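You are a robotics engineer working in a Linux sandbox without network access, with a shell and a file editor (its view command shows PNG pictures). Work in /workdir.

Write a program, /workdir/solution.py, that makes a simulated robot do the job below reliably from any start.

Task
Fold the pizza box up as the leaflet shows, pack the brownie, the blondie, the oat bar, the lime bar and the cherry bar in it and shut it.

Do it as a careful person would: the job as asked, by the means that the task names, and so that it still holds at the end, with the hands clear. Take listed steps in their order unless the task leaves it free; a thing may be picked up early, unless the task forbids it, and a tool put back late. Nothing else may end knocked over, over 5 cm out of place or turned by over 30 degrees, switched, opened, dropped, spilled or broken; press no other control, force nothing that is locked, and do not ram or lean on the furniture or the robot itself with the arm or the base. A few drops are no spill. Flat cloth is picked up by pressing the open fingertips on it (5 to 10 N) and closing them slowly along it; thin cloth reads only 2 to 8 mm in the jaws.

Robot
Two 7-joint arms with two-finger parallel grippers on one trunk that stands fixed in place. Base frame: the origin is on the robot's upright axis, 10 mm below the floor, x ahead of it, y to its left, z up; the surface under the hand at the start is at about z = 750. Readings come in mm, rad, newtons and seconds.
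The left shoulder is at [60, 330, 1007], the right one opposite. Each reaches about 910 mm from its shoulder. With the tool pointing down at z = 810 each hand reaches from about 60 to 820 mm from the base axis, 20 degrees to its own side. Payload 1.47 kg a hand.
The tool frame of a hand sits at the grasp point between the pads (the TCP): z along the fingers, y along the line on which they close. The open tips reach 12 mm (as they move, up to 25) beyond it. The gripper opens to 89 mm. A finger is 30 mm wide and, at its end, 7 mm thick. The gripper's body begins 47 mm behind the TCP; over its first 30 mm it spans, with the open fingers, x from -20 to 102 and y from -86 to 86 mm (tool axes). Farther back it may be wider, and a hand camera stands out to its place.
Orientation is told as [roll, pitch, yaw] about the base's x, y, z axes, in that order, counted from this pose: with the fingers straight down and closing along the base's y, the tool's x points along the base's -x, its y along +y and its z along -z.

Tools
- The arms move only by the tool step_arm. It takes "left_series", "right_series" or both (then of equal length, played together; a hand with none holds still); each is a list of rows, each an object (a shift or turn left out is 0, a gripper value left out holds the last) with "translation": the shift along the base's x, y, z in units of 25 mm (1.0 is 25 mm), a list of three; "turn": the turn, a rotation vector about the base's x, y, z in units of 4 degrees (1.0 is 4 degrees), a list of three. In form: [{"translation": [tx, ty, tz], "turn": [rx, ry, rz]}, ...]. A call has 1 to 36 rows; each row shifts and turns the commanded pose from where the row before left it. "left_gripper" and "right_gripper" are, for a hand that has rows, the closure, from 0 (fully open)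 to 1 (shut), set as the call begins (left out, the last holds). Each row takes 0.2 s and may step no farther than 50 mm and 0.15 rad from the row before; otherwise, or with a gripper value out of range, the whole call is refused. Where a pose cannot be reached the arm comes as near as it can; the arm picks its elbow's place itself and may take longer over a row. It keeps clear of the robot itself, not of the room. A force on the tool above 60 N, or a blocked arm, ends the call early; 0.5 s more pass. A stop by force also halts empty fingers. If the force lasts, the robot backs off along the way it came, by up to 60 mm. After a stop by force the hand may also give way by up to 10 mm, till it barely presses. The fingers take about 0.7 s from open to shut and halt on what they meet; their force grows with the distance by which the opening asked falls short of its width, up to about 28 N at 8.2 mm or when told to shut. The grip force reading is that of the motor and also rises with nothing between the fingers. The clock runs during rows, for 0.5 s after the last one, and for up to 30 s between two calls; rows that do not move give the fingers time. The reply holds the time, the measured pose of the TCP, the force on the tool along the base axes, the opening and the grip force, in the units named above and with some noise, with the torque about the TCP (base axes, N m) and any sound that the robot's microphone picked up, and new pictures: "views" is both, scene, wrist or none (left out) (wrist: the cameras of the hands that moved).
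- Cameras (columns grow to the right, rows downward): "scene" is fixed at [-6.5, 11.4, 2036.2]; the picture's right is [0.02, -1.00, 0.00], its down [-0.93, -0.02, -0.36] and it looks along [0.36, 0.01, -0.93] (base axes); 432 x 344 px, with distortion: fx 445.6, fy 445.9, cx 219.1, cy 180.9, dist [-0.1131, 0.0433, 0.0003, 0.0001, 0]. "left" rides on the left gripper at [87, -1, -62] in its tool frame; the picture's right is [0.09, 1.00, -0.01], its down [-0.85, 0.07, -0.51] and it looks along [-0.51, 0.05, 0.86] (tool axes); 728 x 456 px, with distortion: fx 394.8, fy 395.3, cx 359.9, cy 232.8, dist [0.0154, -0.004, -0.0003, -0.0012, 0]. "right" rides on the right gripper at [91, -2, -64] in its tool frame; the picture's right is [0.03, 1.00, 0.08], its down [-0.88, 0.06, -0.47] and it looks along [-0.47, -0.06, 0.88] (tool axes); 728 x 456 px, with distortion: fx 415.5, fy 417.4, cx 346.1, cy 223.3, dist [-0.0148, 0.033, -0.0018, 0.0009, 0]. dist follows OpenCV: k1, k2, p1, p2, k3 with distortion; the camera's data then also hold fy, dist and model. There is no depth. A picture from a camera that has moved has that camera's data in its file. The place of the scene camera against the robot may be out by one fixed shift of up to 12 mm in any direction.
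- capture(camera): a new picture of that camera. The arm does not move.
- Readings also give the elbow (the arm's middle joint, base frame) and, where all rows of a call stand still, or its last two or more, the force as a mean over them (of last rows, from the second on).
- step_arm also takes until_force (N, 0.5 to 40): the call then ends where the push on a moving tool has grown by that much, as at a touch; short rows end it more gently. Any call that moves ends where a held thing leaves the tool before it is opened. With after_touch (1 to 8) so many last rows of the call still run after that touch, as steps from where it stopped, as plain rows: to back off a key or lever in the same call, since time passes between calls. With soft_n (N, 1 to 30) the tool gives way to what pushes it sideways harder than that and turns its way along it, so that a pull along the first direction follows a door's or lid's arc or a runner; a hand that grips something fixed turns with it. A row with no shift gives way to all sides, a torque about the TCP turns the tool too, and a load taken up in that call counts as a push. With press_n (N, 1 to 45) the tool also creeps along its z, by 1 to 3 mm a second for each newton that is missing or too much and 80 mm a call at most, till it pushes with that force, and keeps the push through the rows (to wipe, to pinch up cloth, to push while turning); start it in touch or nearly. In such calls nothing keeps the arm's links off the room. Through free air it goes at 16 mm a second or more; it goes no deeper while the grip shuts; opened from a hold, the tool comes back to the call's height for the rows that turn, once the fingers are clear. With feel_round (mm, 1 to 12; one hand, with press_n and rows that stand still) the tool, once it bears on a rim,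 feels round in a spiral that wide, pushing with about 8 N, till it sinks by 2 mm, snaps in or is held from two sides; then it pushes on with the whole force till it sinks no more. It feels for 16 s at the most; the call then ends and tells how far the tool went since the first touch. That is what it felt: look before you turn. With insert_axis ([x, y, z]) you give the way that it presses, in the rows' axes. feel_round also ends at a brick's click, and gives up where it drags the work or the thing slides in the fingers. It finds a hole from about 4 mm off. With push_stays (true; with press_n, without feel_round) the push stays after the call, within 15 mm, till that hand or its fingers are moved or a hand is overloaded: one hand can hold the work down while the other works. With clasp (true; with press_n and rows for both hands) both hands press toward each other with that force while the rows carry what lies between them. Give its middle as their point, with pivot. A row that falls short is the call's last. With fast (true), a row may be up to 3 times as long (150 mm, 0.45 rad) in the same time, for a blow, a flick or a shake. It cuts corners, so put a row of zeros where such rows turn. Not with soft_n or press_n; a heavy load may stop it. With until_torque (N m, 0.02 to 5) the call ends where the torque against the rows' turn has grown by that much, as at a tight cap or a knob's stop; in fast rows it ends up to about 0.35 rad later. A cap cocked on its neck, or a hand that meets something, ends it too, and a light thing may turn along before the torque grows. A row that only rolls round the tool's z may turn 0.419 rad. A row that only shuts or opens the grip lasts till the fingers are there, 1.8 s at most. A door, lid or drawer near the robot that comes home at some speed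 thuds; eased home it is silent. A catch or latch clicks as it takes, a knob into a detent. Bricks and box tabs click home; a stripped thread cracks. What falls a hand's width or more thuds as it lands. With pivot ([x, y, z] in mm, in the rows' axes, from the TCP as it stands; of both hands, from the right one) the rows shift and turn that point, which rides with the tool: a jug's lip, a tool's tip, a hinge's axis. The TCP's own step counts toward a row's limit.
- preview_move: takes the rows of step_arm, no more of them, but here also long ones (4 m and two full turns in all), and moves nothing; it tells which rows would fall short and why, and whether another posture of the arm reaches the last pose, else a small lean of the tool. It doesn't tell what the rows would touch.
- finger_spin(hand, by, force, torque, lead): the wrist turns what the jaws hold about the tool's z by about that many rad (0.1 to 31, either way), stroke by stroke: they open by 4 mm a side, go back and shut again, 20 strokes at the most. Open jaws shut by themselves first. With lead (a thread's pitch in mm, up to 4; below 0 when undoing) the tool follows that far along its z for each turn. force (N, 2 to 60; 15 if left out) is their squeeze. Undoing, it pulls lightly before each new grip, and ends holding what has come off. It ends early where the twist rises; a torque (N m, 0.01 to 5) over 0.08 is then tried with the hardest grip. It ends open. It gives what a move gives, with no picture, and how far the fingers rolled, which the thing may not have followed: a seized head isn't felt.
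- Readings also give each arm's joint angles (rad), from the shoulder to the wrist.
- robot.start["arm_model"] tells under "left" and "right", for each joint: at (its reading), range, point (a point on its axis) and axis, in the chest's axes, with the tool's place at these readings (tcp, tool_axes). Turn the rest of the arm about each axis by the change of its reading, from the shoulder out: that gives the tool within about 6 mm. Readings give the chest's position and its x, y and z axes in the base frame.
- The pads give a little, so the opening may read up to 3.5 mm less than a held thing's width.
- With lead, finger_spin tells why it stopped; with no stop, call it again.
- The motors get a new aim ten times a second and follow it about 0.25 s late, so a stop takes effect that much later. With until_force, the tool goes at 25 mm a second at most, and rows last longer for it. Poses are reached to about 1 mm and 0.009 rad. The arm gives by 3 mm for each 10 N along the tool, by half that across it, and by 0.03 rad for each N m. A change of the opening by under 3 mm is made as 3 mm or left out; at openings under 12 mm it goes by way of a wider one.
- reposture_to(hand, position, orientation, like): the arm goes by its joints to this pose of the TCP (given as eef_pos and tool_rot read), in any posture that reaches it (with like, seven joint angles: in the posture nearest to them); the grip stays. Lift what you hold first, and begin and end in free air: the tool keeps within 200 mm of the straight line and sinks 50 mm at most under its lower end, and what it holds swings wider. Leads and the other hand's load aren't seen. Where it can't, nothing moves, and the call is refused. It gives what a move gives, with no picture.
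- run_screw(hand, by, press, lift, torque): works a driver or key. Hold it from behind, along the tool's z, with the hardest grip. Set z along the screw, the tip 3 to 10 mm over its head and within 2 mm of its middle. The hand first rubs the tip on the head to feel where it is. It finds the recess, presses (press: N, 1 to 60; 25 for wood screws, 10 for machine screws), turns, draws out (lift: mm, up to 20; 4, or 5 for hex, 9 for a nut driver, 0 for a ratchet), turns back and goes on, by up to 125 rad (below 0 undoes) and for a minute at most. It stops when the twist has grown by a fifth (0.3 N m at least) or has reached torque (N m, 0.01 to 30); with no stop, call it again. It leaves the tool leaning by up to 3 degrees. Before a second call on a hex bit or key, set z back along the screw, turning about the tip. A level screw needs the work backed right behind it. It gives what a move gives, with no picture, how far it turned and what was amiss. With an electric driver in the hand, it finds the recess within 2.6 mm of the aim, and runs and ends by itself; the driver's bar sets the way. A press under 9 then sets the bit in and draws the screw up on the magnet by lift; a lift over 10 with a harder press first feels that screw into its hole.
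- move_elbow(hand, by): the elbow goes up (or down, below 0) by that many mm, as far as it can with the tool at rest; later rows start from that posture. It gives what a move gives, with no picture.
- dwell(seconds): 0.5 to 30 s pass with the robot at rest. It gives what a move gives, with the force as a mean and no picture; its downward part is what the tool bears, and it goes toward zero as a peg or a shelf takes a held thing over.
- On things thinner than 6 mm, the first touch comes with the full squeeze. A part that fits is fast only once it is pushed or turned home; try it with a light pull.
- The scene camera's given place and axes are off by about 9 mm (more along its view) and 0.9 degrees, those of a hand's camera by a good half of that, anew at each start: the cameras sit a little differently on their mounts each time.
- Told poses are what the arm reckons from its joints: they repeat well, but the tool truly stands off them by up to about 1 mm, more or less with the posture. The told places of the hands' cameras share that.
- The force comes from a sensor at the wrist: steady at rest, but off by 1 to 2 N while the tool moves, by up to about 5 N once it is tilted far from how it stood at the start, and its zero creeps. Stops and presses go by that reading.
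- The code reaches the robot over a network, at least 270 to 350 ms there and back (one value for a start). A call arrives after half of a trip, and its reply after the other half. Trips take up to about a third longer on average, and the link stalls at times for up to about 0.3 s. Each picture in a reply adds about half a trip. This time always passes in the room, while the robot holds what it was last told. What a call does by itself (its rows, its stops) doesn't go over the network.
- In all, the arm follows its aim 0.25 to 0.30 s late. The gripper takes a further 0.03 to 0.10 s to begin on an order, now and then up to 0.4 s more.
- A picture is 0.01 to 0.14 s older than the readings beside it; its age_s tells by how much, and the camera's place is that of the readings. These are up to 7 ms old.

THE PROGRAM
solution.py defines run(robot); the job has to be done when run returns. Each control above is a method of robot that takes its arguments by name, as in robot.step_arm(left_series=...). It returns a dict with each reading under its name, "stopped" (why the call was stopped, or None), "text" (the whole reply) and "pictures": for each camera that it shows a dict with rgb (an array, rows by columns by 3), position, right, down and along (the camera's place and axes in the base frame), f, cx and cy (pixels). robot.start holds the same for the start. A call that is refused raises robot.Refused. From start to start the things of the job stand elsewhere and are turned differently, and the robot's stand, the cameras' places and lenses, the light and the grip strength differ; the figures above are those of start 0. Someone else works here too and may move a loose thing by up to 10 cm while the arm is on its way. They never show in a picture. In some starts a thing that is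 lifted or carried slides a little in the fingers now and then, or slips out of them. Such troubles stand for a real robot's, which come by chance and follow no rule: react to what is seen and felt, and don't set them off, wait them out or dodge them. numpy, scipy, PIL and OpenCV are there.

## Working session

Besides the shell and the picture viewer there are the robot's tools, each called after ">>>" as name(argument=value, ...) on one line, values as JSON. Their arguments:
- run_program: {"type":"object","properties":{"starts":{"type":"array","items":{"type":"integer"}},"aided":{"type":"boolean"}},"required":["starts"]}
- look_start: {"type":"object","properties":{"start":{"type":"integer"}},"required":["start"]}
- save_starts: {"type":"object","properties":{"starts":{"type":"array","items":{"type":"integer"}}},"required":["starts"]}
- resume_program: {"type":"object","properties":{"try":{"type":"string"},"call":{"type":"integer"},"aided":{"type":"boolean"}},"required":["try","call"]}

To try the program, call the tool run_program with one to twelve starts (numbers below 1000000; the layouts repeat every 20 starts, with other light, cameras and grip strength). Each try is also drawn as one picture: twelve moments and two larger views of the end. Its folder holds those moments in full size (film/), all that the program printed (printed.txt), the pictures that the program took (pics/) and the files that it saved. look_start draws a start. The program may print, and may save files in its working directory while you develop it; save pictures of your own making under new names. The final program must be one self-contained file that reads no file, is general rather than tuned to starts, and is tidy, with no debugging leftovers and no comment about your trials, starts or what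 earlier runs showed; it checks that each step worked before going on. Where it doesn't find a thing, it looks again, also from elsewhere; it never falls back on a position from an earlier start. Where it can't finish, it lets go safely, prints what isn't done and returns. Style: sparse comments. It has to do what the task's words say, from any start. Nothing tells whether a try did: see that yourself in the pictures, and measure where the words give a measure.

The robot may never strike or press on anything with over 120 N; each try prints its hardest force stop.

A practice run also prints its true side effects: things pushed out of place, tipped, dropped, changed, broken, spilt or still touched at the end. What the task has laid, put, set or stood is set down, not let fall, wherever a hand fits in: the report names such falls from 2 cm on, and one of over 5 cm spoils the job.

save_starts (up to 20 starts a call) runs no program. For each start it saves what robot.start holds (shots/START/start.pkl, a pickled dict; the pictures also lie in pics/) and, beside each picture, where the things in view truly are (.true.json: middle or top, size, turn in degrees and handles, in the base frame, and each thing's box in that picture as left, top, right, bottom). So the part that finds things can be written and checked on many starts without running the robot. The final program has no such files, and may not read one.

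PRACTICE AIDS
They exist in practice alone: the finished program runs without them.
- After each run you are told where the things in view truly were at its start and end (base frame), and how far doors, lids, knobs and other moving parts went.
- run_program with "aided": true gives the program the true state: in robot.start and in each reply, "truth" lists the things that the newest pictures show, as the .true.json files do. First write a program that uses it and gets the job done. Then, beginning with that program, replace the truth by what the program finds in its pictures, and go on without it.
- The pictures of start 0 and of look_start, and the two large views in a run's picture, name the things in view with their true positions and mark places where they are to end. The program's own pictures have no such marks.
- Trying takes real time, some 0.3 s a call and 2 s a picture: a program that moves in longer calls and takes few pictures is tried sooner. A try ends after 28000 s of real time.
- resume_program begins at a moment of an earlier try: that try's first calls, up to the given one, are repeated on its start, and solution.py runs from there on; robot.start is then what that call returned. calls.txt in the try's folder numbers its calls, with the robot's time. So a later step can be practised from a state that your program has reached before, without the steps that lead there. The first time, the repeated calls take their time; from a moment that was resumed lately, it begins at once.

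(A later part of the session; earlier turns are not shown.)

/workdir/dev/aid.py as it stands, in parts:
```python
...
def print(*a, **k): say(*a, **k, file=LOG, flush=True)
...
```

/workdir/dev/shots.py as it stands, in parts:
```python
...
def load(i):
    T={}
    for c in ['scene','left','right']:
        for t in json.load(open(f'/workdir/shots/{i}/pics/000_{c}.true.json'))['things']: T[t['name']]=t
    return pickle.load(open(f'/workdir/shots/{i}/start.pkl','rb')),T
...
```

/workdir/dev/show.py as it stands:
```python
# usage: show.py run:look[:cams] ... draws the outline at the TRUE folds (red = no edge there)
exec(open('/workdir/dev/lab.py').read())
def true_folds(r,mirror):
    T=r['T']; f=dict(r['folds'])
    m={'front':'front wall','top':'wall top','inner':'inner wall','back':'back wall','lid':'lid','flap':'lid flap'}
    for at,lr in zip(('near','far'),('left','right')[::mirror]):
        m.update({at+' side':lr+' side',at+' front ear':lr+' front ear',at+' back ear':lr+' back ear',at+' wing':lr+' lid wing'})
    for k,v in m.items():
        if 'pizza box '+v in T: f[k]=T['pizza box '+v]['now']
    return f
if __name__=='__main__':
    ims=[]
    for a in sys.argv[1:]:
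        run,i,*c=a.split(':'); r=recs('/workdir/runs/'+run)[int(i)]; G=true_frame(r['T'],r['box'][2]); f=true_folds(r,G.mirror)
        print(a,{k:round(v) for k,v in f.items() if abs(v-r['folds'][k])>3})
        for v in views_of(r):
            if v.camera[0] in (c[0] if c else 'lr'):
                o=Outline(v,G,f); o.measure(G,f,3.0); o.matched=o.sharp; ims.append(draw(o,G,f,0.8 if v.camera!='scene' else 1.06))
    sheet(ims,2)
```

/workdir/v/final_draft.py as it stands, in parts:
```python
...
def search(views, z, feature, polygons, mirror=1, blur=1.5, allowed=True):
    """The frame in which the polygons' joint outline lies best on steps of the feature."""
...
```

```bash
cd /workdir && cat dev/see.py dev/aid.py dev/dbg.py
```

```text
CELL = 4.0
TABLE = np.stack(np.meshgrid(np.arange(100, 950, CELL), np.arange(-800, 800, CELL), indexing='ij'), -1)
LAID_OPEN = list(product(range(0, 55, 3), (0, 8)))
STATES = {
    'front': (('front', 'top', 'inner'), [(0, 0, 0), *product((0, 15, 30, 45), (3, 40), (20, 65)), (90, 75, 105), (90, 90, 90)]),
    **{f'{at} side': ((f'{at} side', f'{at} front ear', f'{at} back ear'), [*product(range(0, 81, 10), [0], [0]), (93, -43, -43)])
       for at in ('near', 'far')},
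    'back': (('back', 'lid'), LAID_OPEN),
    'lid': (('back', 'lid'), [*LAID_OPEN, *product((42, 56, 72, 88), range(16, 95, 6))])}


def from_above(views, z, measure):
    """The mean over the views of measure(colours), taken on the table's cells at height z."""
    points, total, count = lifted(TABLE, z), 0.0, 0
    for view in views:
        seen = view.shows(points)
        total, count = total + measure(sample(view.rgb, view.project(points))) * seen, count + seen
    return np.float32(total / np.maximum(count, 1))


def slopes(image, blur):
    return np.array(np.gradient(cv2.GaussianBlur(image, (0, 0), blur))) * 2.5 * blur


def stamp(polygons, frame, size=231):
    """Polygons of a frame, drawn about its origin in cells of the table."""
    image = np.zeros((size, size), np.float32)
    for polygon in polygons:
        cells = np.asarray(polygon)[:, :2] @ frame.axes[:2, :2].T / CELL + size // 2
        cv2.fillPoly(image, [np.int32(cells[:, ::-1] * 8)], 1.0, shift=3)
    return image


def search(views, z, feature, polygons, mirror=1, blur=1.5, allowed=True):
    """The frame in which the polygons' joint outline lies best on steps of the feature."""
    field = from_above(views, z, lambda rgb: np.tanh(slopes(feature(rgb), 1.0)))
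    options = []
    for yaw in np.arange(-90, 90, 2.0):
        kernel = slopes(stamp(polygons, Frame(0, 0, 0, yaw, mirror)), blur)
        score = allowed * sum(cv2.filter2D(f, -1, k, borderType=cv2.BORDER_CONSTANT) for f, k in zip(field, kernel))
        options.append((score.max(), *TABLE.reshape(-1, 2)[score.argmax()], z, yaw))
    return Frame(*max(options)[1:], mirror)


def box_polygons(folds):
    return [lifted(panel[3], CARD) @ spin.T + shift for spin, shift, panel in zip(*folded(*folds.items()), PANELS.values())]


def guess_box(views, z, mirror, folds, allowed=True):
    polygons = box_polygons(folds)
    frame = search(views, z + np.median(np.vstack(polygons)[:, 2]), lambda rgb: 6 * tint(rgb), polygons, mirror, 2.5, allowed)
    frame.origin[2] = z
    return frame


def fit_box(views, frame, folds, free=(), reach=12.0, mounts=None, level=False, fixed=False):
    """Fits the box's place and its free fold angles to the views; also the cameras' mounts and the table's level, if
    asked. Returns the frame, the folds and the outlines, with the points marked that lie on an edge."""
    cameras, angles = sorted(mounts or ()), slice(4, 4 + len(free))

    def unpack(x):
        for i, camera in enumerate(cameras):
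            mounts[camera] = x[angles.stop + 6 * i:][:6]
        for view in views if mounts else ():
            view.correct(mounts[view.camera])
        return Frame(*x[:4], frame.mirror), {**folds, **dict(zip(free, x[angles]))}

    def residuals(x, scale):
        state = unpack(x)
        misses = np.concatenate([o.misses(*state)[o.sharp] for o in outlines])
        return np.r_[misses / np.hypot(misses, scale), (x - prior) / spread]

    prior = np.r_[frame.origin, frame.yaw, [folds.get(name, 0) for name in free], np.zeros(6 * len(cameras))]
    spread = np.r_[100, 100, 40 if level else 0.01, 40, [25] * len(free), [10, 10, 10, 1, 1, 1] * len(cameras)]
    if fixed:
        spread[:4] = 0.01
    x = np.concatenate([prior[:angles.stop]] + [mounts[camera] for camera in cameras])
    for span in (reach, reach, reach * 0.6, reach * 0.3, 2.0):
        state = unpack(x)
        outlines = [Outline(view, *state) for view in views]
        for outline in outlines:
            outline.measure(*state, span)
        x = least_squares(residuals, x, args=(span * 0.5,), method='lm', ftol=1e-4).x
        x[angles] = np.clip(x[angles], np.maximum(prior[angles] - 15, 0), prior[angles] + 15)
    state = unpack(x)
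    for outline in outlines:
        outline.matched = outline.sharp & (np.abs(outline.misses(*state)) < 2)
    return *state, outlines


def agreement(outlines):
    return sum(o.matched.sum() for o in outlines) / (sum(len(o.matched) for o in outlines) + 10)


def likeliest(views, frame, folds, name):
    """The folds, with that state of the named panel which the views bear out best."""
    def merit(option):
        state = {**folds, **option}
        return (sum(Outline(view, frame, state).evidence(frame, state) for view in views)
                - sum(abs(angle - folds[name]) for name, angle in option.items()) / 40)

    names, states = STATES.get(name, ([name], product(range(0, 111, 10))))
    return {**folds, **max([{}] + [dict(zip(names, state)) for state in states], key=merit)}


def track_box(views, frame, folds, names):
    """Fits the box and the named folds near frame, or farther off if it fits badly. Returns the agreement too."""
    def refit(box, state, reach=12.0):
        for _ in range(2 if names else 1):
            for name in names:
                state = likeliest(views, box, state, name)
            box, state, outlines = fit_box(views, box, state, free, reach)
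        return box, state, agreement(outlines)

    free = sorted({*names, *(('back', 'lid') if {'back', 'lid'} & {*names} else ())})
    near = refit(frame, folds)
    if apart(near[0], frame) > 8:
        unmoved = refit(frame, folds, 3.0)
        near = unmoved if unmoved[2] > near[2] - 0.03 else near
    if near[2] > 0.62:
        return near
    guess = guess_box(views, frame.origin[2], frame.mirror, folds, np.linalg.norm(TABLE - frame.origin[:2], axis=-1) < 170)
    far = refit(fit_box(views, guess, folds, reach=25)[0], folds)
    return far if far[2] > max(0.5, near[2] + 0.08) else near


def contrast_across(views, start, end, across):
    """The step in brightness that most of a line shows; plain card has next to none."""
    points = np.linspace(start, end, 12)[:, None] + np.linspace(-1, 1, 25)[:, None] * across
    steps = [np.ptp(light(sample(view.rgb, view.project(points))), axis=1) * view.shows(points).all(1) for view in views]
    return np.percentile(np.max(steps, 0), 30)

import pickle, traceback
REC = []
say = print
LOG = open('log.txt', 'w')
def print(*a, **k): say(*a, **k, file=LOG, flush=True)
def squash(r):
    r = {k: v for k, v in r.items() if k not in ('text', 'arm_model')}
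    r['pictures'] = {c: dict(p, rgb=cv2.imencode('.png', p['rgb'])[1]) for c, p in r['pictures'].items()}
    return r

HEARD = []
class Spy:
    def __init__(self, robot): self.r = robot
    def __getattr__(self, k):
        f = getattr(self.r, k)
        if k not in ('step_arm', 'dwell', 'reposture_to'): return f
        def g(**kw):
            r = f(**kw); HEARD.extend(l for l in r['text'].split('\n') if 'heard' in l)
            if r['left_elbow'][1] > 368: HEARD.append('ELBOW %d' % r['left_elbow'][1])
            return r
        return g

class Dev(Job):
    def __init__(self, robot): super().__init__(Spy(robot))
    cheat = False; stage = ''; T = {}; quiet = ()
    def look(self, cameras=None, tray=None):
        rs = [(c, {**self.arms.last, **self.robot.capture(camera=c)}) for c in cameras or self.cameras]
        self.T = {t['name']: t for c, r in rs for t in r.get('truth') or []}
        REC.append(dict(stage=self.stage, shots=[(c, squash(r)) for c, r in rs], T=self.T, mounts=dict(self.mounts), folds=dict(self.folds),
                        box=self.box and (*self.box.origin, self.box.yaw, self.box.mirror), state=self.state(), time=self.arms.last['time_s']))
        return [View(c, r, self.mounts[c], tray) for c, r in rs]
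    def state(self):
        f = lambda F: F and (*F.origin, F.yaw, F.mirror)
        b = lambda B: B and (*B.place, B.frame.yaw, tuple(B.size))
        return dict(goal=f(self.goal), leaflet=f(self.leaflet), slab=b(self.slab), packed=[b(x) for x in self.packed], cameras=self.cameras, springy=self.springy)
    def locate(self, *free, **kw):
        before, folds = self.box, dict(self.folds)
        try: out = super().locate(*free, **kw)
        except Failure: print('  L%d lost %.2f' % (len(REC) - 1, self.match)); raise
        finally: REC[-1]['free'] = free
        G = true_frame(self.T, self.box.origin[2])
        print('  L%d t=%.0f ok %.2f' % (len(REC) - 1, self.arms.last['time_s'], self.match), 'moved %.1f' % apart(before, self.box),
              G and 'err %s %.1f' % (G.local(self.box.origin)[:2], self.box.yaw - G.yaw), self.changes(), *['%s:%.0f' % (''.join(w[0] for w in n.split()), self.folds[n]) for n in free + ('lid',) * ('back' in free) + ('back',) * ('lid' in free)])
        self.seen = dict(self.folds)
        if self.cheat:
            self.folds = folds
            if G and apart(G, self.box) > 3: self.box = G
        return out
    def truly(self, *names):
        print('  seen', {n: round(self.seen[n], 1) for n in names})
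        return [self.told[dict(back='bw', lid='lid')[n]] for n in names]
    told = {}
    def changes(self):
        now = {s: self.T['pizza box ' + n]['now'] for n, s in SHORT.items() if 'pizza box ' + n in self.T}
        new = {s: v for s, v in now.items() if abs(v - self.told.get(s, 0)) > 1.5}
        self.told = {**self.told, **new}
        return ' '.join('%s=%.0f' % kv for kv in new.items())
    def note(self, tag, look=False, bar=None):
        a, F = self.arms, self.box
        if look: self.look()
        elif bar is None and not tag.startswith('grip') and 'truth' in self.robot.start: self.T = truth(self.robot, [self.front if tag in ('pried', 'raised', 'over', 'low', 'home', 'latched', 'half', 'in', 'gape 6', 'away') else self.rear])
        if bar is not None:
            T = [t for n, t in self.T.items() if not n.startswith('pizza')]
            t = min(T, key=lambda t: np.linalg.norm(bar.place[:2] - t['centre'][:2])) if T else None
            print(' ', tag, F.local(bar.place), 'q %.2f' % bar.quality, t and (t['name'], bar.place[:2] - t['centre'][:2], round(wrap(bar.frame.yaw - t['yaw'], 90)), bar.size[::2] - t['size'][::2]))
        elif tag.startswith('grip'): print('  ', tag, end='')
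        else: print(' ', tag, *['%s F%s' % (F.local(a.tip(h)), np.int32(np.round(a.force(h) @ F.axes))) for h in (self.front, self.rear) if F.local(a.tip(h))[2] < 85 or np.linalg.norm(a.force(h)) > 2.5], self.changes(), HEARD[:] or ''); HEARD.clear()

def dev_run(job, first=0, last=99, tries=None):
    for title, step in STEPS[first:last + 1]:
        for attempt in range(tries or ATTEMPTS):
            job.stage = step; print(step, attempt or '')
            try:
                if attempt: job.recover(attempt)
                job.make_room()
                getattr(job, step)(attempt)
                if step == 'survey' and job.T:
                    G = true_frame(job.T); print('  err', G.local(job.box.origin), job.cameras, 'slab', job.slab.place, job.slab.size, round(job.slab.quality, 2), 'goal', job.goal.origin, job.goal.yaw, 'leaflet', job.leaflet.origin[0], job.leaflet.yaw)
                break
            except Exception as e:
                say('FAILED', step, attempt, repr(e)[:110]); print('FAILED', repr(e)[:150], [(f.name, f.lineno) for f in traceback.extract_tb(e.__traceback__)][1:-2], [l[:400] for l in job.arms.last['text'].split('\n') if 'reach' in l]); job.note('failed', True)
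                if not isinstance(e, (Failure, job.robot.Refused)): attempt = 99; break
        else: attempt = 99
        if attempt == 99: say('GAVE UP'); job.withdraw(); break
    else: say('DONE')
    pickle.dump(REC, open('rec.pkl', 'wb'))


def restore(robot, r):
    j = Dev(robot); a = j.arms; s = r['state']
    a.aim = {h: a.aim[h] - a.give(h, a.force(h)) for h in HANDS}
    j.mounts = {c: vec(*m) for c, m in r['mounts'].items()}; j.folds = dict(r['folds']); j.box = Frame(*r['box'])
    j.front, j.rear = HANDS[::-j.box.mirror]; a.level = j.box.origin[2]
    j.springy = s.get('springy', ())
    j.goal, j.leaflet, j.slab, j.cameras = Frame(*s.get('goal', r['box'])), Frame(*s['leaflet']), Block(*s['slab']), s['cameras']
    for b in s['packed']: j.count_in(Block(*b))
    return j



np.set_printoptions(precision=1, suppress=True, linewidth=200)
PIV = {'back wall': (0, 91.5), 'front wall': (0, -91.5), 'left side': (-86.5, 0), 'right side': (86.5, 0)}
PIV2 = {'lid': (0, 139.7), 'lid flap': (0, 313), 'left lid wing': (-81.7, 226.5), 'right lid wing': (81.7, 226.5)}
SHORT = {'left side': 'Ls', 'right side': 'Rs', 'left front ear': 'Lfe', 'right front ear': 'Rfe', 'left back ear': 'Lbe', 'right back ear': 'Rbe', 'front wall': 'fw', 'wall top': 'wt',
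         'inner wall': 'iw', 'back wall': 'bw', 'lid': 'lid', 'left lid wing': 'Lw', 'right lid wing': 'Rw', 'lid flap': 'fl'}

def truth(robot, cams=('scene',)):
    T = {}
    for c in cams:
        for t in robot.capture(camera=c).get('truth') or []: T[t['name']] = t
    return T

def angles(T):
    return ' '.join('%s=%.1f' % (s, T['pizza box ' + n]['now']) for n, s in SHORT.items() if 'pizza box ' + n in T and abs(T['pizza box ' + n]['now']) > .7)

def true_frame(T, z=None):
    A = []; B = []
    if 'pizza box' in T: A.append((0, 0)); B.append(T['pizza box']['centre'][:2])
    piv = dict(PIV)
    if abs(T.get('pizza box back wall', {}).get('now', 9)) < 2 and abs(T.get('pizza box lid', {}).get('now', 9)) < 2: piv.update(PIV2)
    for n, q in piv.items():
        if 'pizza box ' + n in T: A.append(q); B.append(T['pizza box ' + n]['pivot'][:2])
    if len(A) < 2: return None
    A = np.array(A, float); B = np.array(B, float)
    a = (A - A.mean(0)) @ [1, 1j]; b = (B - B.mean(0)) @ [1, 1j]
    w = np.angle((b * a.conj()).sum())
    c = B.mean(0) @ [1, 1j] - np.exp(1j * w) * (A.mean(0) @ [1, 1j])
    w = np.degrees(w)
    return Frame(c.real, c.imag, T['pizza box']['foot_top_z'][0] if z is None else z, wrap(w, 180), 1 if abs(w) < 90 else -1)

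def preview(a, hand, *poses):
    rows = []; here = a.aim[hand]
    for pose in poses:
        n = int(abs(pose[5] - here[5]) // 90 + 1)
        for p in [here + (pose - here) * i / n for i in range(1, n + 1)]:
            rows.append({'translation': ((p[:3] - here[:3]) / 25).tolist(), 'turn': (Rotation.from_matrix(axes_of(p) @ axes_of(here).T).as_rotvec(degrees=True) / 4).tolist()}); here = p
    return a.robot.preview_move(**{hand + '_series': rows})
```

```bash
cd /workdir && ls runs | tail -12 && cut -c1-220 runs/108_start59/log.txt | sed 's/  */ /g' | sed -n '/crease_front/,$p' | head -90
```

```text
107_start13
107_start16
107_start32
107_start8
108_start32
108_start42
108_start47
108_start49
108_start51
108_start57
108_start59
108_start66
crease_front 
 L12 t=333 ok 0.85 moved 2.5 err [ 0.3 -0.9] -0.0 Ls=92 Rs=92
 loaded [-0. -0.2] [ -0.1 -206.5 0.2] F[ -1 -20 3] [-2.4 52.7 4.1] F[ 0 9 46] 
 pry [ 2.7 -203.9 20.8] F[ 0 -1 0] [-2.4 52.9 4.2] F[-1 0 46] iw=16 
 raised [ 1.3 -90.4 83. ] F[ 0 -1 2] [-2.5 52.7 4.2] F[-1 0 46] fw=84 wt=9 iw=31 
 L13 t=368 ok 0.72 moved 1.1 err [-0. -0.1] -0.1 fw=44 wt=1 iw=17 f:43
lock_front 
 L14 t=374 ok 0.81 moved 1.3 err [-0.5 -0.4] -0.0 f:44
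 raised [ -52.6 -107. 40.9] F[ -1 -11 -1] [-52.8 52.5 4.4] F[-1 -1 47] Lfe=105 Rfe=105 fw=91 
 raised [ -52.6 -106.8 41. ] F[ 1 -5 -3] [-52.8 52.7 4.4] F[-2 -1 46] 
 over [ -52.6 -102.8 64.6] F[ 1 -4 0] [-52.7 52.8 4.4] F[-2 -1 46] Lfe=98 Rfe=96 wt=4 
 over [-52.5 -90.3 54.4] F[ 4 -3 9] [-52.6 53. 4.4] F[-2 -1 46] Lfe=111 Rfe=111 wt=55 iw=31 
 over [-54.2 -48.6 52.8] F[0 0 4] [-52.6 53. 4.4] F[-2 -1 46] Lfe=98 Rfe=96 fw=87 wt=64 
 over [-54.2 -48.9 20. ] F[0 1 3] [-52.6 53. 4.4] F[-1 -1 46] Lfe=90 Rfe=90 wt=98 iw=49 
 low [-54.3 -42.8 2.9] F[-2 0 4] [-52.6 53. 4.4] F[-1 -1 47] iw=52 
FAILED Failure('stopped in row 13 (left hand): the force on the tool passed its limit at 60 N (the readings are from after the stop); the commanded pose is n [('lock_front', 1231), ('roll_inner_wall', 1210), ('move', 139
 failed [-54.1 -46.3 3.2] F[0 1 0] [-52.6 52.9 5.2] F[0 0 1] wt=96 
lock_front 1
 L16 t=441 ok 0.80 moved 18.3 err [-0.8 0.5] -0.1 Lbe=78 fw=52 wt=56 iw=28 f:53
 L17 t=456 ok 0.71 moved 2.1 err [0.4 0.2] 0.1 
 L18 t=469 ok 0.76 moved 3.0 err [0.9 0.1] 0.1 Ls=90
 L19 t=473 ok 0.74 moved 4.4 err [-1.6 -0.6] -0.3 f:57
 raised [ -48.9 -107. 41.8] F[ 0 -10 -2] [-51.1 51.1 4.4] F[-1 -1 46] Lfe=106 Rfe=105 fw=91 
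 raised [ -48.9 -107. 41.8] F[ 0 -4 -1] [-51.1 51.3 4.4] F[-2 -1 47] 
 over [ -49.3 -101.9 64.9] F[ 0 -1 0] [-51. 51.3 4.4] F[-2 -1 46] Lfe=98 Rfe=96 fw=63 wt=58 
 over [-52.3 -91.5 50.4] F[ 0 -1 4] [-51. 51.3 4.4] F[-2 -1 46] fw=66 wt=78 iw=37 
 over [-50.4 -51.2 51.8] F[-1 0 1] [-50.7 51.4 4.2] F[-1 -1 46] fw=70 wt=74 
 over [-49.5 -49.4 41.6] F[-19 -7 49] [-50.6 51.4 4.2] F[ 0 -1 45] Ls=92 Lfe=100 fw=78 wt=38 iw=85 
FAILED Failure('the inner wall sticks on the ears') [] []
 failed [-49.5 -49.4 41.6] F[-19 -7 49] [-50.6 51.4 4.2] F[ 0 -1 45] fw=82 wt=34 iw=90 
lock_front 2
 L21 t=535 ok 0.90 moved 10.2 err [-0.9 1.3] -0.2 Lfe=90 Rfe=89 fw=53 wt=56 iw=52 f:53
 L22 t=550 ok 0.77 moved 1.4 err [-0.7 0.3] -0.1 f:57
 raised [ -50. -107.7 41.2] F[ 0 -10 -2] [-50.7 52.2 4.3] F[-1 -2 47] Lfe=101 Rfe=101 fw=91 
 raised [ -49.8 -107.5 41.3] F[-2 -2 -1] [-50.7 53.1 4.3] F[-1 -1 47] Lfe=98 Rfe=96 
 over [ -50.6 -103.4 64.5] F[0 0 0] [-50.6 53.1 4.3] F[-1 -1 47] fw=53 
 over [-53.4 -92.9 50.8] F[-3 -2 8] [-50.6 53.1 4.3] F[ 0 -1 46] wt=63 iw=58 
 over [-51.3 -53.4 49.6] F[0 0 0] [-50.6 53.1 4.3] F[-1 -1 47] wt=56 iw=52 
 over [-51. -53.4 17.6] F[0 0 0] [-50.6 53.2 4.3] F[-1 -1 46] 
 low [-50.2 -47.4 2.9] F[-2 -3 3] [-50.6 53.2 4.3] F[-1 -1 47] 
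 home [-49.3 -67.9 4.2] F[-1 0 0] [-50.7 53.1 4.3] F[-1 -1 47] Lfe=94 fw=44 wt=54 
 home [-49.3 -72.6 4.4] F[-2 4 1] [-50.7 53.1 4.3] F[-1 -1 47] Lfe=87 fw=40 
 home [-49.3 -73.8 4.7] F[-3 14 0] [-50.7 53.1 4.3] F[-1 -1 46] Ls=90 fw=35 iw=50 
 home [-47.9 -89.1 3.4] F[1 2 3] [-50.7 53.1 4.3] F[-1 -1 47] Ls=88 Lfe=55 fw=4 
 home [-48.8 -97.6 3.8] F[0 2 2] [-50.7 53.1 4.3] F[-1 -2 46] Lfe=41 wt=52 
 home [ -49.2 -105.6 3.6] F[0 1 0] [-50.7 53.1 4.3] F[-1 -2 47] Lfe=33 fw=2 wt=49 iw=46 
 home [ -49.3 -113. 3.2] F[ 0 -1 1] [-50.7 53.1 4.3] F[-1 -1 47] Lfe=30 
 home [ -49.7 -118.6 3.9] F[0 0 2] [-50.7 53.1 4.3] F[-1 -1 46] Ls=86 wt=47 iw=44 
 home [ -50.1 -123.9 3.5] F[0 2 0] [-50.7 53.1 4.3] F[-1 -1 46] Lfe=26 
 home [ -50. -124.1 4. ] F[ 0 11 0] [-50.7 53.1 4.4] F[-1 -2 46] Ls=84 wt=45 
 home [ -50.1 -124.5 2.5] F[ 2 13 30] [-50.7 53. 4.5] F[ 0 -2 46] fw=-0 
 latched [ -50. -124.4 2.4] F[ 1 12 31] [ 52.9 -95.4 49.3] F[-1 -2 29] 
 latched [ -50. -124.4 2.4] F[ 1 12 30] [ 52.7 -95.5 49.2] F[-2 -1 38] 
 latched [ -49.9 -119.1 5.6] F[-1 -1 0] [ 52.7 -95.5 49.2] F[-3 0 39] Lfe=30 fw=4 
 L23 t=642 ok 0.45 moved 1.1 err [-0.9 -0.3] -0.3 Lfe=35 fw=7 f:42
FAILED Failure('the front stands at 42 degrees') [] []
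 failed 
lock_front 3
 L25 t=672 ok 0.63 moved 0.9 err [-0.7 0.6] -0.3 f:9
 L26 t=685 ok 0.72 moved 2.5 err [-0.8 -1.4] -0.2 f:9
 raised [ -51.4 -101.1 42.4] F[-1 -2 2] [-51.4 50.7 4.2] F[-2 0 47] Lfe=99 Rfe=106 fw=27 wt=72 iw=65 
 raised [ -49.4 -105. 41.7] F[0 0 0] [-51.4 44.9 4.2] F[-3 1 48] Lfe=97 Rfe=98 fw=25 iw=67 
 over [ -50.4 -101.4 64.1] F[-1 0 1] [-51.3 44.9 4.2] F[-2 0 47] Lfe=71 Rfe=96 fw=23 wt=56 iw=52 
 over [-54.7 -90.8 48.8] F[0 0 2] [-51.3 44.9 4.2] F[-2 0 47] Ls=87 Lfe=80 fw=15 wt=67 iw=64 
 over [-51.7 -50.9 50.4] F[-1 -1 0] [-51.3 44.9 4.2] F[-2 1 47] Lfe=76 fw=18 wt=56 iw=52 
 over [-51.6 -51.2 17.7] F[-1 0 0] [-51.2 45. 4.2] F[-2 0 46] 
 low [-50.7 -44.2 3.1] F[-2 -3 4] [-51.2 45. 4.2] F[-1 0 46] 
 home [-50.1 -65.2 4.5] F[-1 0 0] [-51.4 44.9 4.2] F[-1 0 46] 
 home [-50. -70.5 3.9] F[-1 0 0] [-51.4 44.9 4.2] F[-1 0 46] 
 home [-50.2 -75.7 3.7] F[-1 0 0] [-51.4 44.9 4.2] F[-1 0 46] 
 home [-49.5 -81. 3.8] F[-1 -1 0] [-51.4 44.9 4.2] F[-1 0 46] 
 home [-50.3 -85.7 4.2] F[-1 2 1] [-51.4 44.9 4.2] F[-1 0 46] Lfe=70 fw=15 
 home [-50.1 -91.9 4.5] F[0 2 2] [-51.4 44.9 4.2] F[-1 0 46] Lfe=57 fw=9 
 home [-50.5 -98.9 4.1] F[-1 2 2] [-51.4 44.9 4.2] F[-1 0 46] Lfe=46 fw=4 
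 home [ -50. -105.3 3.6] F[0 1 2] [-51.4 44.9 4.2] F[-1 0 46] Lfe=38 fw=2 wt=51 iw=48 
 home [ -50.2 -111.8 3.1] F[0 1 1] [-51.4 44.9 4.2] F[-1 0 46] Lfe=32 wt=49 iw=46 
 home [ -50.2 -117.7 3.7] F[0 0 1] [-51.4 44.9 4.2] F[-1 0 46] Lfe=30 wt=47 
 home [ -49.4 -122.8 2.5] F[ 5 -1 35] [-51.5 45. 4.2] F[ 0 0 45] Lfe=28 fw=-0 wt=44 
 latched [ -50.4 -122.1 2.2] F[ 3 -1 35] [ 52.5 -94.8 47.9] F[-1 -1 26] 
 latched [ -50.4 -122.1 2.2] F[ 3 -1 34] [ 52.4 -94.8 47.7] F[-1 -2 35] 
 latched [ -51.2 -114.9 5.7] F[-1 0 0] [ 52.5 -94.8 47.7] F[-1 -1 36] Ls=85 fw=2 
 L27 t=777 ok 0.58 moved 7.8 err [-2.8 -0.2] -0.8 f:34
FAILED Failure('the front stands at 34 degrees') [] []
 failed 
```

```bash
cd /workdir && for r in runs/10[5678]_start*; do echo "$r: $(grep -E '^ +(low|home) ' $r/log.txt | head -4 | cut -c1-130 | sed 's/  */ /g' | tr '\n' '|')"; done | cut -c1-460
```

```text
runs/105_start12:  low [-51.4 -44.1 3.4] F[ 0 -1 5] [-52.3 53.5 4.2] F[-1 1 48] wt=98 iw=53 | home [-51.3 -58.3 4. ] F[-1 12 0] [-52.4 53.5 4.2] F[-1 -1 48] Lfe=90 Rfe=90 wt=78 iw=90 | home [-50.9 -61.8 3.7] F[ 1 13 2] [-52.4 53.5 4.1] F[-1 -2 47] wt=73 iw=99 | home [-51.2 -67.3 3.4] F[ 1 12 3] [-52.4 53.5 4.1] F[ 0 -3 47] wt=70 iw=109 |
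runs/105_start2:  low [-51.5 -42.2 3.6] F[1 2 1] [-51.9 50.6 4.2] F[-1 -1 47] Lfe=90 Rfe=90 fw=88 wt=92 iw=57 | home [-51. -59.3 6.7] F[ 0 10 0] [-52. 50.3 4.2] F[-1 -2 46] wt=77 iw=91 | home [-50.6 -61.1 6.8] F[-1 14 3] [-52. 50.3 4.2] F[-1 -2 46] wt=74 iw=97 | home [-51.3 -66.8 6.5] F[ 0 12 3] [-52. 50.3 4.4] F[-1 -3 46] fw=90 wt=70 iw=109 |
runs/105_start21:  low [-49.8 -43.5 3.2] F[0 2 3] [-50.9 52.5 4.3] F[ 0 2 45] Lfe=92 Rfe=92 iw=51 | home [-49.9 -57.5 3.5] F[-1 8 -1] [-51. 53.1 4.4] F[ 1 -6 41] Lfe=90 Rfe=90 fw=89 wt=80 iw=88 | home [-49.5 -62.2 3.1] F[1 7 0] [-51. 53.1 4.4] F[ 1 -6 41] wt=72 iw=100 | home [-49.7 -65.7 3. ] F[0 8 0] [-51. 53.1 4.4] F[ 1 -6 41] wt=70 iw=107 |
runs/105_start3:  low [-49.9 -42.6 3.6] F[0 2 1] [-52.6 54.5 4.2] F[-2 0 48] Lfe=90 Rfe=90 fw=88 wt=92 iw=57 | home [-49. -59.4 6.7] F[0 9 0] [-52.8 54.1 4.2] F[-1 -1 47] wt=78 iw=90 | home [-48.7 -60.9 6.6] F[-1 12 4] [-52.8 54.1 4.2] F[-1 -2 47] wt=76 iw=94 | home [-48.8 -63. 6.3] F[-2 14 6] [-52.8 54.1 4.3] F[-1 -3 47] wt=72 iw=101 |
runs/105_start4:  low [-50.1 -42.3 3.8] F[0 3 0] [-51.4 52. 4.2] F[-1 1 48] Lfe=90 Rfe=90 fw=88 wt=97 iw=51 | home [-49.4 -56.7 6.7] F[-1 11 1] [-51.6 51.8 4.4] F[-1 -2 47] wt=84 iw=80 | home [-49.3 -59.5 6.4] F[-3 12 8] [-51.6 51.8 4.4] F[ 0 -2 47] wt=78 iw=90 | home [-49. -62.1 6.3] F[-2 13 7] [-51.6 51.8 4.4] F[ 0 -3 46] wt=73 iw=98 |
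runs/105_start7:  low [-51.8 -42.5 3.1] F[0 1 4] [-51.3 51.3 3.8] F[-1 1 47] Lfe=90 Rfe=90 fw=88 wt=96 iw=53 | home [-51.6 -56.3 3. ] F[2 8 0] [-51.7 50.5 3.8] F[ 1 -6 44] wt=82 iw=83 | home [-51.4 -60.8 2.7] F[0 8 0] [-51.7 50.5 3.8] F[ 1 -6 43] wt=74 iw=98 | home [-51.5 -65.2 2.8] F[-1 8 1] [-51.7 50.5 3.8] F[ 1 -6 43] wt=70 iw=106 |
runs/106_start10:  low [-51.2 -42. 3.2] F[0 3 3] [-51.8 52.1 3.9] F[ 0 2 50] Rfe=90 wt=93 iw=54 | home [-51.6 -57.3 3.1] F[ 0 7 -2] [-52. 52.4 4.1] F[ 0 -5 47] wt=81 iw=86 | home [-51. -62.7 3. ] F[-2 8 1] [-52. 52.4 4.1] F[ 0 -5 46] fw=89 wt=72 iw=102 | home [-50.4 -68. 2.9] F[-1 8 1] [-52. 52.4 4.1] F[ 1 -6 46] iw=107 |
runs/106_start13: 
runs/106_start14:  low [-51. -42.8 2.8] F[-1 -1 6] [-51.5 52.4 3.8] F[-1 0 47] Lfe=90 Rfe=90 wt=97 iw=52 | home [-51. -55.3 3.4] F[ 0 11 0] [-52. 52. 3.9] F[-1 -6 45] wt=84 iw=81 | home [-51. -58. 2.7] F[-1 12 2] [-52. 52. 3.9] F[ 0 -6 45] wt=79 iw=89 | home [-50.9 -61.1 2.8] F[ 1 13 2] [-52. 52. 3.9] F[ 0 -7 44] wt=73 iw=98 |
runs/106_start15:  low [-52.5 -43.6 3.2] F[0 2 0] [-51.8 52.5 4.3] F[-1 0 48] Lfe=90 Rfe=90 fw=88 wt=94 iw=57 | home [-52.1 -61.4 4.3] F[-1 9 0] [-52.1 52.1 4.3] F[-1 -1 48] wt=73 iw=98 | home [-51.9 -66.6 4. ] F[0 9 2] [-52.1 52.1 4.3] F[-1 -2 48] wt=70 iw=108 | home [-51.8 -68.5 3.5] F[ 0 15 0] [-52.1 52.1 4.6] F[-1 -3 47] wt=72 |
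runs/106_start16:  low [-51.3 -43.5 3.2] F[1 3 1] [-52.2 51.4 3.6] F[-1 -2 47] Lfe=90 Rfe=90 wt=93 iw=57 | home [-50.8 -58. 6.6] F[-1 12 1] [-52.3 51.2 3.7] F[-1 -3 46] wt=80 iw=87 | home [-50.4 -59.1 6.5] F[-1 19 4] [-52.3 51.2 3.7] F[-1 -4 46] iw=89 | home [-50.1 -61.6 6.2] F[-1 23 6] [-52.3 51.2 3.7] F[ 0 -4 46] fw=89 wt=74 iw=97 |
runs/106_start8:  low [-50.5 -42.1 3.2] F[1 3 1] [-52.5 52. 4. ] F[-1 -1 46] Lfe=90 Rfe=90 fw=88 wt=92 iw=56 | home [-51.3 -58.4 4.1] F[-1 12 -2] [-52.7 51.7 4. ] F[-1 -2 45] wt=78 iw=91 | home [-51.1 -60.8 3.9] F[ 0 15 3] [-52.7 51.7 4. ] F[-1 -3 45] wt=74 iw=97 | home [-51.4 -66.6 3.4] F[-1 13 4] [-52.7 51.7 4. ] F[-1 -3 44] fw=90 wt=70 iw=108 |
runs/107_start1:  low [-51.1 -42.1 3.4] F[0 2 2] [-51.2 50.9 4.3] F[-1 -1 46] | home [-50.7 -58.5 3.9] F[-1 14 -1] [-51.3 50.6 4.3] F[ 0 -2 45] wt=78 iw=90 | home [-50.6 -60.7 4.1] F[ 2 15 0] [-51.3 50.6 4.3] F[ 0 -3 45] wt=74 iw=97 | home [-50.6 -63.7 3.6] F[ 2 15 0] [-51.3 50.6 3.9] F[ 0 -3 44] wt=70 iw=104 |
runs/107_start12:  low [-50.7 -42.2 3.4] F[-1 2 3] [-52.6 53.7 4. ] F[-2 1 50] iw=51 | home [-51.2 -56.8 3.6] F[ 0 11 -1] [-53.2 53.4 4.2] F[-1 -4 47] wt=82 iw=84 | home [-50.7 -59.9 3.5] F[-1 13 1] [-53.2 53.4 4.3] F[-1 -5 46] fw=89 wt=76 iw=94 | home [-51.3 -64.3 3.5] F[-1 12 1] [-53.2 53.4 4.4] F[-1 -5 46] wt=70 iw=105 |
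runs/107_start13:  low [-51.8 -44. 3.5] F[0 1 1] [-51.9 50.5 4. ] F[-1 0 47] iw=53 | home [-51.8 -59.3 4.6] F[ 0 11 -3] [-52. 50.3 4. ] F[-1 -2 46] wt=77 iw=92 | home [-51.4 -62.2 4.5] F[ 1 14 1] [-52. 50.3 4.1] F[-1 -3 46] wt=73 iw=99 | home [-51.6 -67.2 4. ] F[-1 13 2] [-52. 50.3 4.2] F[-1 -3 45] wt=70 iw=109 |
runs/107_start16:  low [-51.4 -44.2 3.5] F[1 3 2] [-53.1 51.2 3.9] F[-1 -2 45] iw=54 | home [-50.9 -56.4 7.3] F[-1 16 0] [-53.3 50.9 4. ] F[-1 -4 45] wt=84 iw=80 | home [-50.5 -57.9 7. ] F[-2 22 6] [-53.3 50.9 4. ] F[-1 -5 44] wt=82 iw=84 | home [-50.4 -60.2 6.8] F[-1 26 6] [-53.3 50.9 4.1] F[-1 -6 44] wt=76 iw=93 |
runs/107_start32:  low [-50.5 -42.3 3.2] F[0 2 1] [-51.9 52.9 4.2] F[-1 2 47] | home [-49.9 -57. 3.2] F[-1 7 -3] [-51.9 53.2 4.4] F[ 0 -5 44] wt=80 iw=87 | home [-49.8 -61.4 2.9] F[1 8 0] [-51.9 53.2 4.4] F[ 0 -5 44] wt=73 iw=99 | home [-50. -65.1 2.9] F[0 9 1] [-51.9 53.2 4.4] F[ 0 -5 44] fw=90 wt=70 iw=107 |
runs/107_start8:  low [-51.2 -42. 3.2] F[0 3 2] [-52.4 51.7 4.2] F[-1 -2 47] iw=51 | home [-51.6 -57.2 4.8] F[-2 15 0] [-52.7 51.2 4.2] F[-1 -3 46] Lfe=90 Rfe=90 wt=81 iw=86 | home [-51.6 -59.3 4.3] F[ 0 17 1] [-52.7 51.2 4.4] F[-1 -4 46] wt=77 iw=92 | home [-51.5 -61.6 4.5] F[-1 19 3] [-52.7 51.2 4.4] F[ 0 -5 46] wt=73 iw=99 |
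runs/108_start32:  low [-50.5 -42.4 3.5] F[0 2 1] [-52.5 52.3 4.4] F[-1 1 49] | home [-51. -59.6 4.6] F[ 0 6 -2] [-52.6 52.3 4.2] F[-1 -4 46] wt=75 iw=94 | home [-50.4 -63.3 5.6] F[0 8 4] [-52.6 52.3 4.2] F[-1 -4 46] wt=71 iw=103 | home [-50.6 -65.4 5.3] F[ 0 11 3] [-52.6 52.3 4.2] F[-1 -4 46] iw=106 |
runs/108_start42:  low [-51.3 -42.5 3.8] F[1 0 2] [-51.4 47. 3.8] F[-1 1 46] iw=58 | home [-51.7 -60. 3.9] F[ 1 8 -1] [-51.6 46.8 3.8] F[-1 -1 45] wt=74 iw=97 | home [-51.8 -64.2 3.3] F[-1 8 2] [-51.6 46.8 3.8] F[-1 -1 45] wt=70 iw=106 | home [-51.9 -67.3 3.4] F[ 2 11 0] [-51.6 46.8 3.7] F[-1 -2 45] iw=109 |
runs/108_start47:  low [-51.4 -43.7 3.2] F[0 2 2] [-52.8 52.3 4. ] F[-1 -1 46] iw=53 | home [-51.8 -60. 3.6] F[ 0 10 -2] [-52.9 52. 4. ] F[-1 -2 45] Lfe=90 Rfe=90 wt=76 iw=94 | home [-51.7 -66.9 3.9] F[-3 10 3] [-52.9 52. 4. ] F[ 0 -2 45] wt=70 iw=108 | home [-51.2 -68.6 3.4] F[-1 19 0] [-52.9 52. 3.9] F[-1 -3 45] wt=72 |
runs/108_start49:  low [-50.8 -43.6 3.2] F[1 2 0] [-52. 52. 4.1] F[-2 -1 48] iw=58 | home [-50.1 -59.7 6.1] F[-1 12 0] [-52.2 51.6 4.2] F[-1 -2 47] fw=89 wt=76 iw=93 | home [-50.1 -63. 6. ] F[-1 15 5] [-52.2 51.6 4.2] F[-1 -2 47] wt=72 iw=101 | home [-50. -68.3 5.1] F[ 2 15 3] [-52.2 51.6 4.2] F[-1 -3 47] wt=74 iw=106 |
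runs/108_start51:  low [-50.4 -42.4 3.5] F[0 3 1] [-51.4 52.7 4.7] F[-1 -1 49] iw=57 | home [-49.4 -59.6 6.6] F[ 0 10 0] [-51.7 52.5 4.8] F[-1 -1 48] fw=89 wt=78 iw=91 | home [-49.4 -62.9 6.2] F[ 0 12 4] [-51.7 52.5 4.5] F[-1 -2 48] wt=72 iw=101 | home [-50.1 -68.5 5. ] F[ 2 11 2] [-51.7 52.5 4.5] F[-1 -3 48] wt=77 iw=104 |
runs/108_start57:  low [-51.3 -44. 3.7] F[0 2 1] [-52. 50. 4.3] F[-1 -1 42] wt=78 iw=72 | home [-50.4 -62.8 6.3] F[ 0 6 -1] [-52.2 49.6 4.3] F[-1 -1 42] fw=89 wt=72 iw=100 | home [-50.5 -66.8 6. ] F[-1 9 3] [-52.2 49.6 4.4] F[-1 -2 42] wt=70 iw=108 | home [-50.2 -68.3 5.5] F[-1 15 1] [-52.2 49.6 4.4] F[-1 -2 42] iw=110 |
runs/108_start59:  low [-54.3 -42.8 2.9] F[-2 0 4] [-52.6 53. 4.4] F[-1 -1 47] iw=52 | low [-50.2 -47.4 2.9] F[-2 -3 3] [-50.6 53.2 4.3] F[-1 -1 47] | home [-49.3 -67.9 4.2] F[-1 0 0] [-50.7 53.1 4.3] F[-1 -1 47] Lfe=94 fw=44 wt=54 | home [-49.3 -72.6 4.4] F[-2 4 1] [-50.7 53.1 4.3] F[-1 -1 47] Lfe=87 fw=40 |
runs/108_start66:  low [-51.3 -43.5 3.6] F[0 3 1] [-52.3 52. 4.3] F[-1 0 47] iw=57 | home [-50.5 -57.6 6.6] F[-2 14 1] [-52.5 51.9 4.4] F[-1 -1 47] wt=82 iw=84 | home [-50.5 -58.6 6.3] F[-3 21 4] [-52.5 51.9 4.5] F[-1 -2 46] fw=89 wt=79 iw=88 | home [-50.5 -62.2 6.1] F[-2 24 4] [-52.5 51.9 4.3] F[-1 -3 46] wt=73 iw=98 |
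```

```bash
cd /workdir && ls runs/108_start59 && grep -n -i "stop" runs/108_start59/calls.txt | head -10 | cut -c1-300; grep -n "FAILED" runs/105_start12/log.txt | cut -c1-420; grep -B3 -A3 "FAILED" runs/105_start12/log.txt | cut -c1-200 | sed 's/  */ /g' | head -30; head -c 1500 runs/108_start59/printed.txt
```

```text
calls.txt
film
film.png
log.txt
pics
printed.txt
rec.pkl
solution.py
36:FAILED Failure('stopped in row 8 (left hand): the force on the tool passed its limit at 61 N (the readings are from after the stop); the commanded pose is no [('lock_front', 1189), ('roll_inner_wall', 1165), ('move', 139)] []
123:FAILED Failure('stopped in row 27 (left hand): the arm was blocked (forearm on something outside); the commanded pose is now the measured one') [('shut_lid', 1345), ('approach', 834)] []
 over [-49.7 -90.2 56.6] F[ 1 -2 10] [-51.7 53.2 4.5] F[-2 -1 46] Lfe=110 Rfe=110 wt=47 iw=32 
 over [-50.1 -48.6 54.2] F[ 0 -3 4] [-51.7 53.3 4.5] F[-2 -1 46] Lfe=107 Rfe=107 wt=59 iw=30 
 over [-50.4 -48.7 44.4] F[-6 -1 21] [-51.6 53.4 4.5] F[-1 -1 46] wt=75 iw=35 
FAILED Failure('stopped in row 8 (left hand): the force on the tool passed its limit at 61 N (the readings are from after the stop); the commanded pose is no [('lock_front', 1189), ('roll_inner_wall',
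 failed [-47.9 -48.7 42.9] F[1 0 3] [-49.7 53.8 5. ] F[0 1 8] Lfe=90 Rfe=90 fw=79 wt=78 iw=39 
lock_front 1
 L16 t=452 ok 0.92 moved 5.0 err [1. 0.9] -0.2 fw=52 iw=23 f:52
--
 away [-1.7 85.4 50.3] F[ 1 1 39] lid=85 fl=94 
 home [-1.4 85.2 50.6] F[ 2 6 44] lid=91 fl=89 
 off [ 0.3 85.2 69.6] F[ 0 0 -1] Lbe=92 Rbe=92 bw=88 lid=94 fl=85 
FAILED Failure('stopped in row 27 (left hand): the arm was blocked (forearm on something outside); the commanded pose is now the measured one') [('shut_lid', 1345), ('approach', 834)] []
 failed ['ELBOW 442']
shut_lid 1
 L50 t=1284 ok 0.82 moved 1.5 err [ 1.9 -1.1] -0.3 l:97 b:86
FAILED lock_front 0 Failure('stopped in row 13 (left hand): the force on the tool passed its limit at 60 N (the readings are from 
FAILED lock_front 1 Failure('the inner wall sticks on the ears')
FAILED lock_front 2 Failure('the front stands at 42 degrees')
FAILED lock_front 3 Failure('the front stands at 34 degrees')
GAVE UP
```

```bash
cd /workdir && awk '{print}' runs/108_start59/calls.txt | sed -n '1,3p' | cut -c1-200; python3 - <<'E'
import re
L=open('/workdir/runs/108_start59/calls.txt').read().split('\n')
for l in L:
    m=re.search(r'(\d+\.?\d*) ?s',l)
    if m and 405<float(m.group(1))<428: print(l[:200])
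E
python3 - <<'E'
import pickle,numpy as np
R=pickle.load(open('/workdir/runs/108_start59/rec.pkl','rb'))
r=R[15]; print(r['time'], r['box'])
c,s=r['shots'][0]
for k,v in s.items():
    if k not in('pictures','truth'): print(k,v)
E
python3 dev/show.py 108_start59:15:lrs
```

```text
1 2.1 s reposture_to
2 4.6 s reposture_to
3 6.3 s step_arm
186 407.7 s step_arm
187 408.0 s capture
188 410.2 s step_arm
189 410.6 s capture
190 414.0 s step_arm
191 414.3 s capture
192 414.8 s capture
193 415.3 s capture
194 416.5 s step_arm
195 421.0 s step_arm
196 422.1 s step_arm
197 427.4 s step_arm
414.0 (np.float64(468.74436982201723), np.float64(-16.59097432132243), np.float64(731.06065076294), np.float64(4.637172231986596), 1)
stopped None
time_s 414.0
left_eef_pos [412.1, 35.6, 760.2]
left_tool_rot [-0.012, -0.152, -1.496]
left_wrist_force [-0.2, -0.1, 0.9]
left_torque [0.03, -0.02, 0.01]
left_opening 0.0
left_grasp_force 13.2
left_joint angles [0.508, 0.311, 0.161, 2.37, 0.195, 0.377, 2.126]
left_elbow [177.0, 254.8, 1269.9]
right_eef_pos [418.6, -67.7, 758.4]
right_tool_rot [-0.001, -0.026, 1.66]
right_wrist_force [-0.4, 0.7, 0.5]
right_torque [0.12, -0.05, -0.02]
right_opening 0.0
right_grasp_force 16.8
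right_joint angles [0.637, 0.3, -0.01, 2.358, 0.054, 0.468, 2.059]
right_elbow [169.8, -248.8, 1271.1]
right joints allow a turn about the tool's z of [1.745, -5.934]
chest position [0.1, -0.1, 1007.0]
chest axes [[1.0, 0.0, 0.0001], [0.0, 1.0, 0.0], [-0.0001, 0.0, 1.0]]
stops so far 1, the hardest at 60 N
stopped in row 13 (left hand) the force on the tool passed its limit at 60 N (the readings are from after the stop); the commanded pose is now the measured one
taken 
108_start59:15:lrs {'front': 88, 'top': 96, 'inner': 51, 'near front ear': 90, 'far front ear': 90}
```

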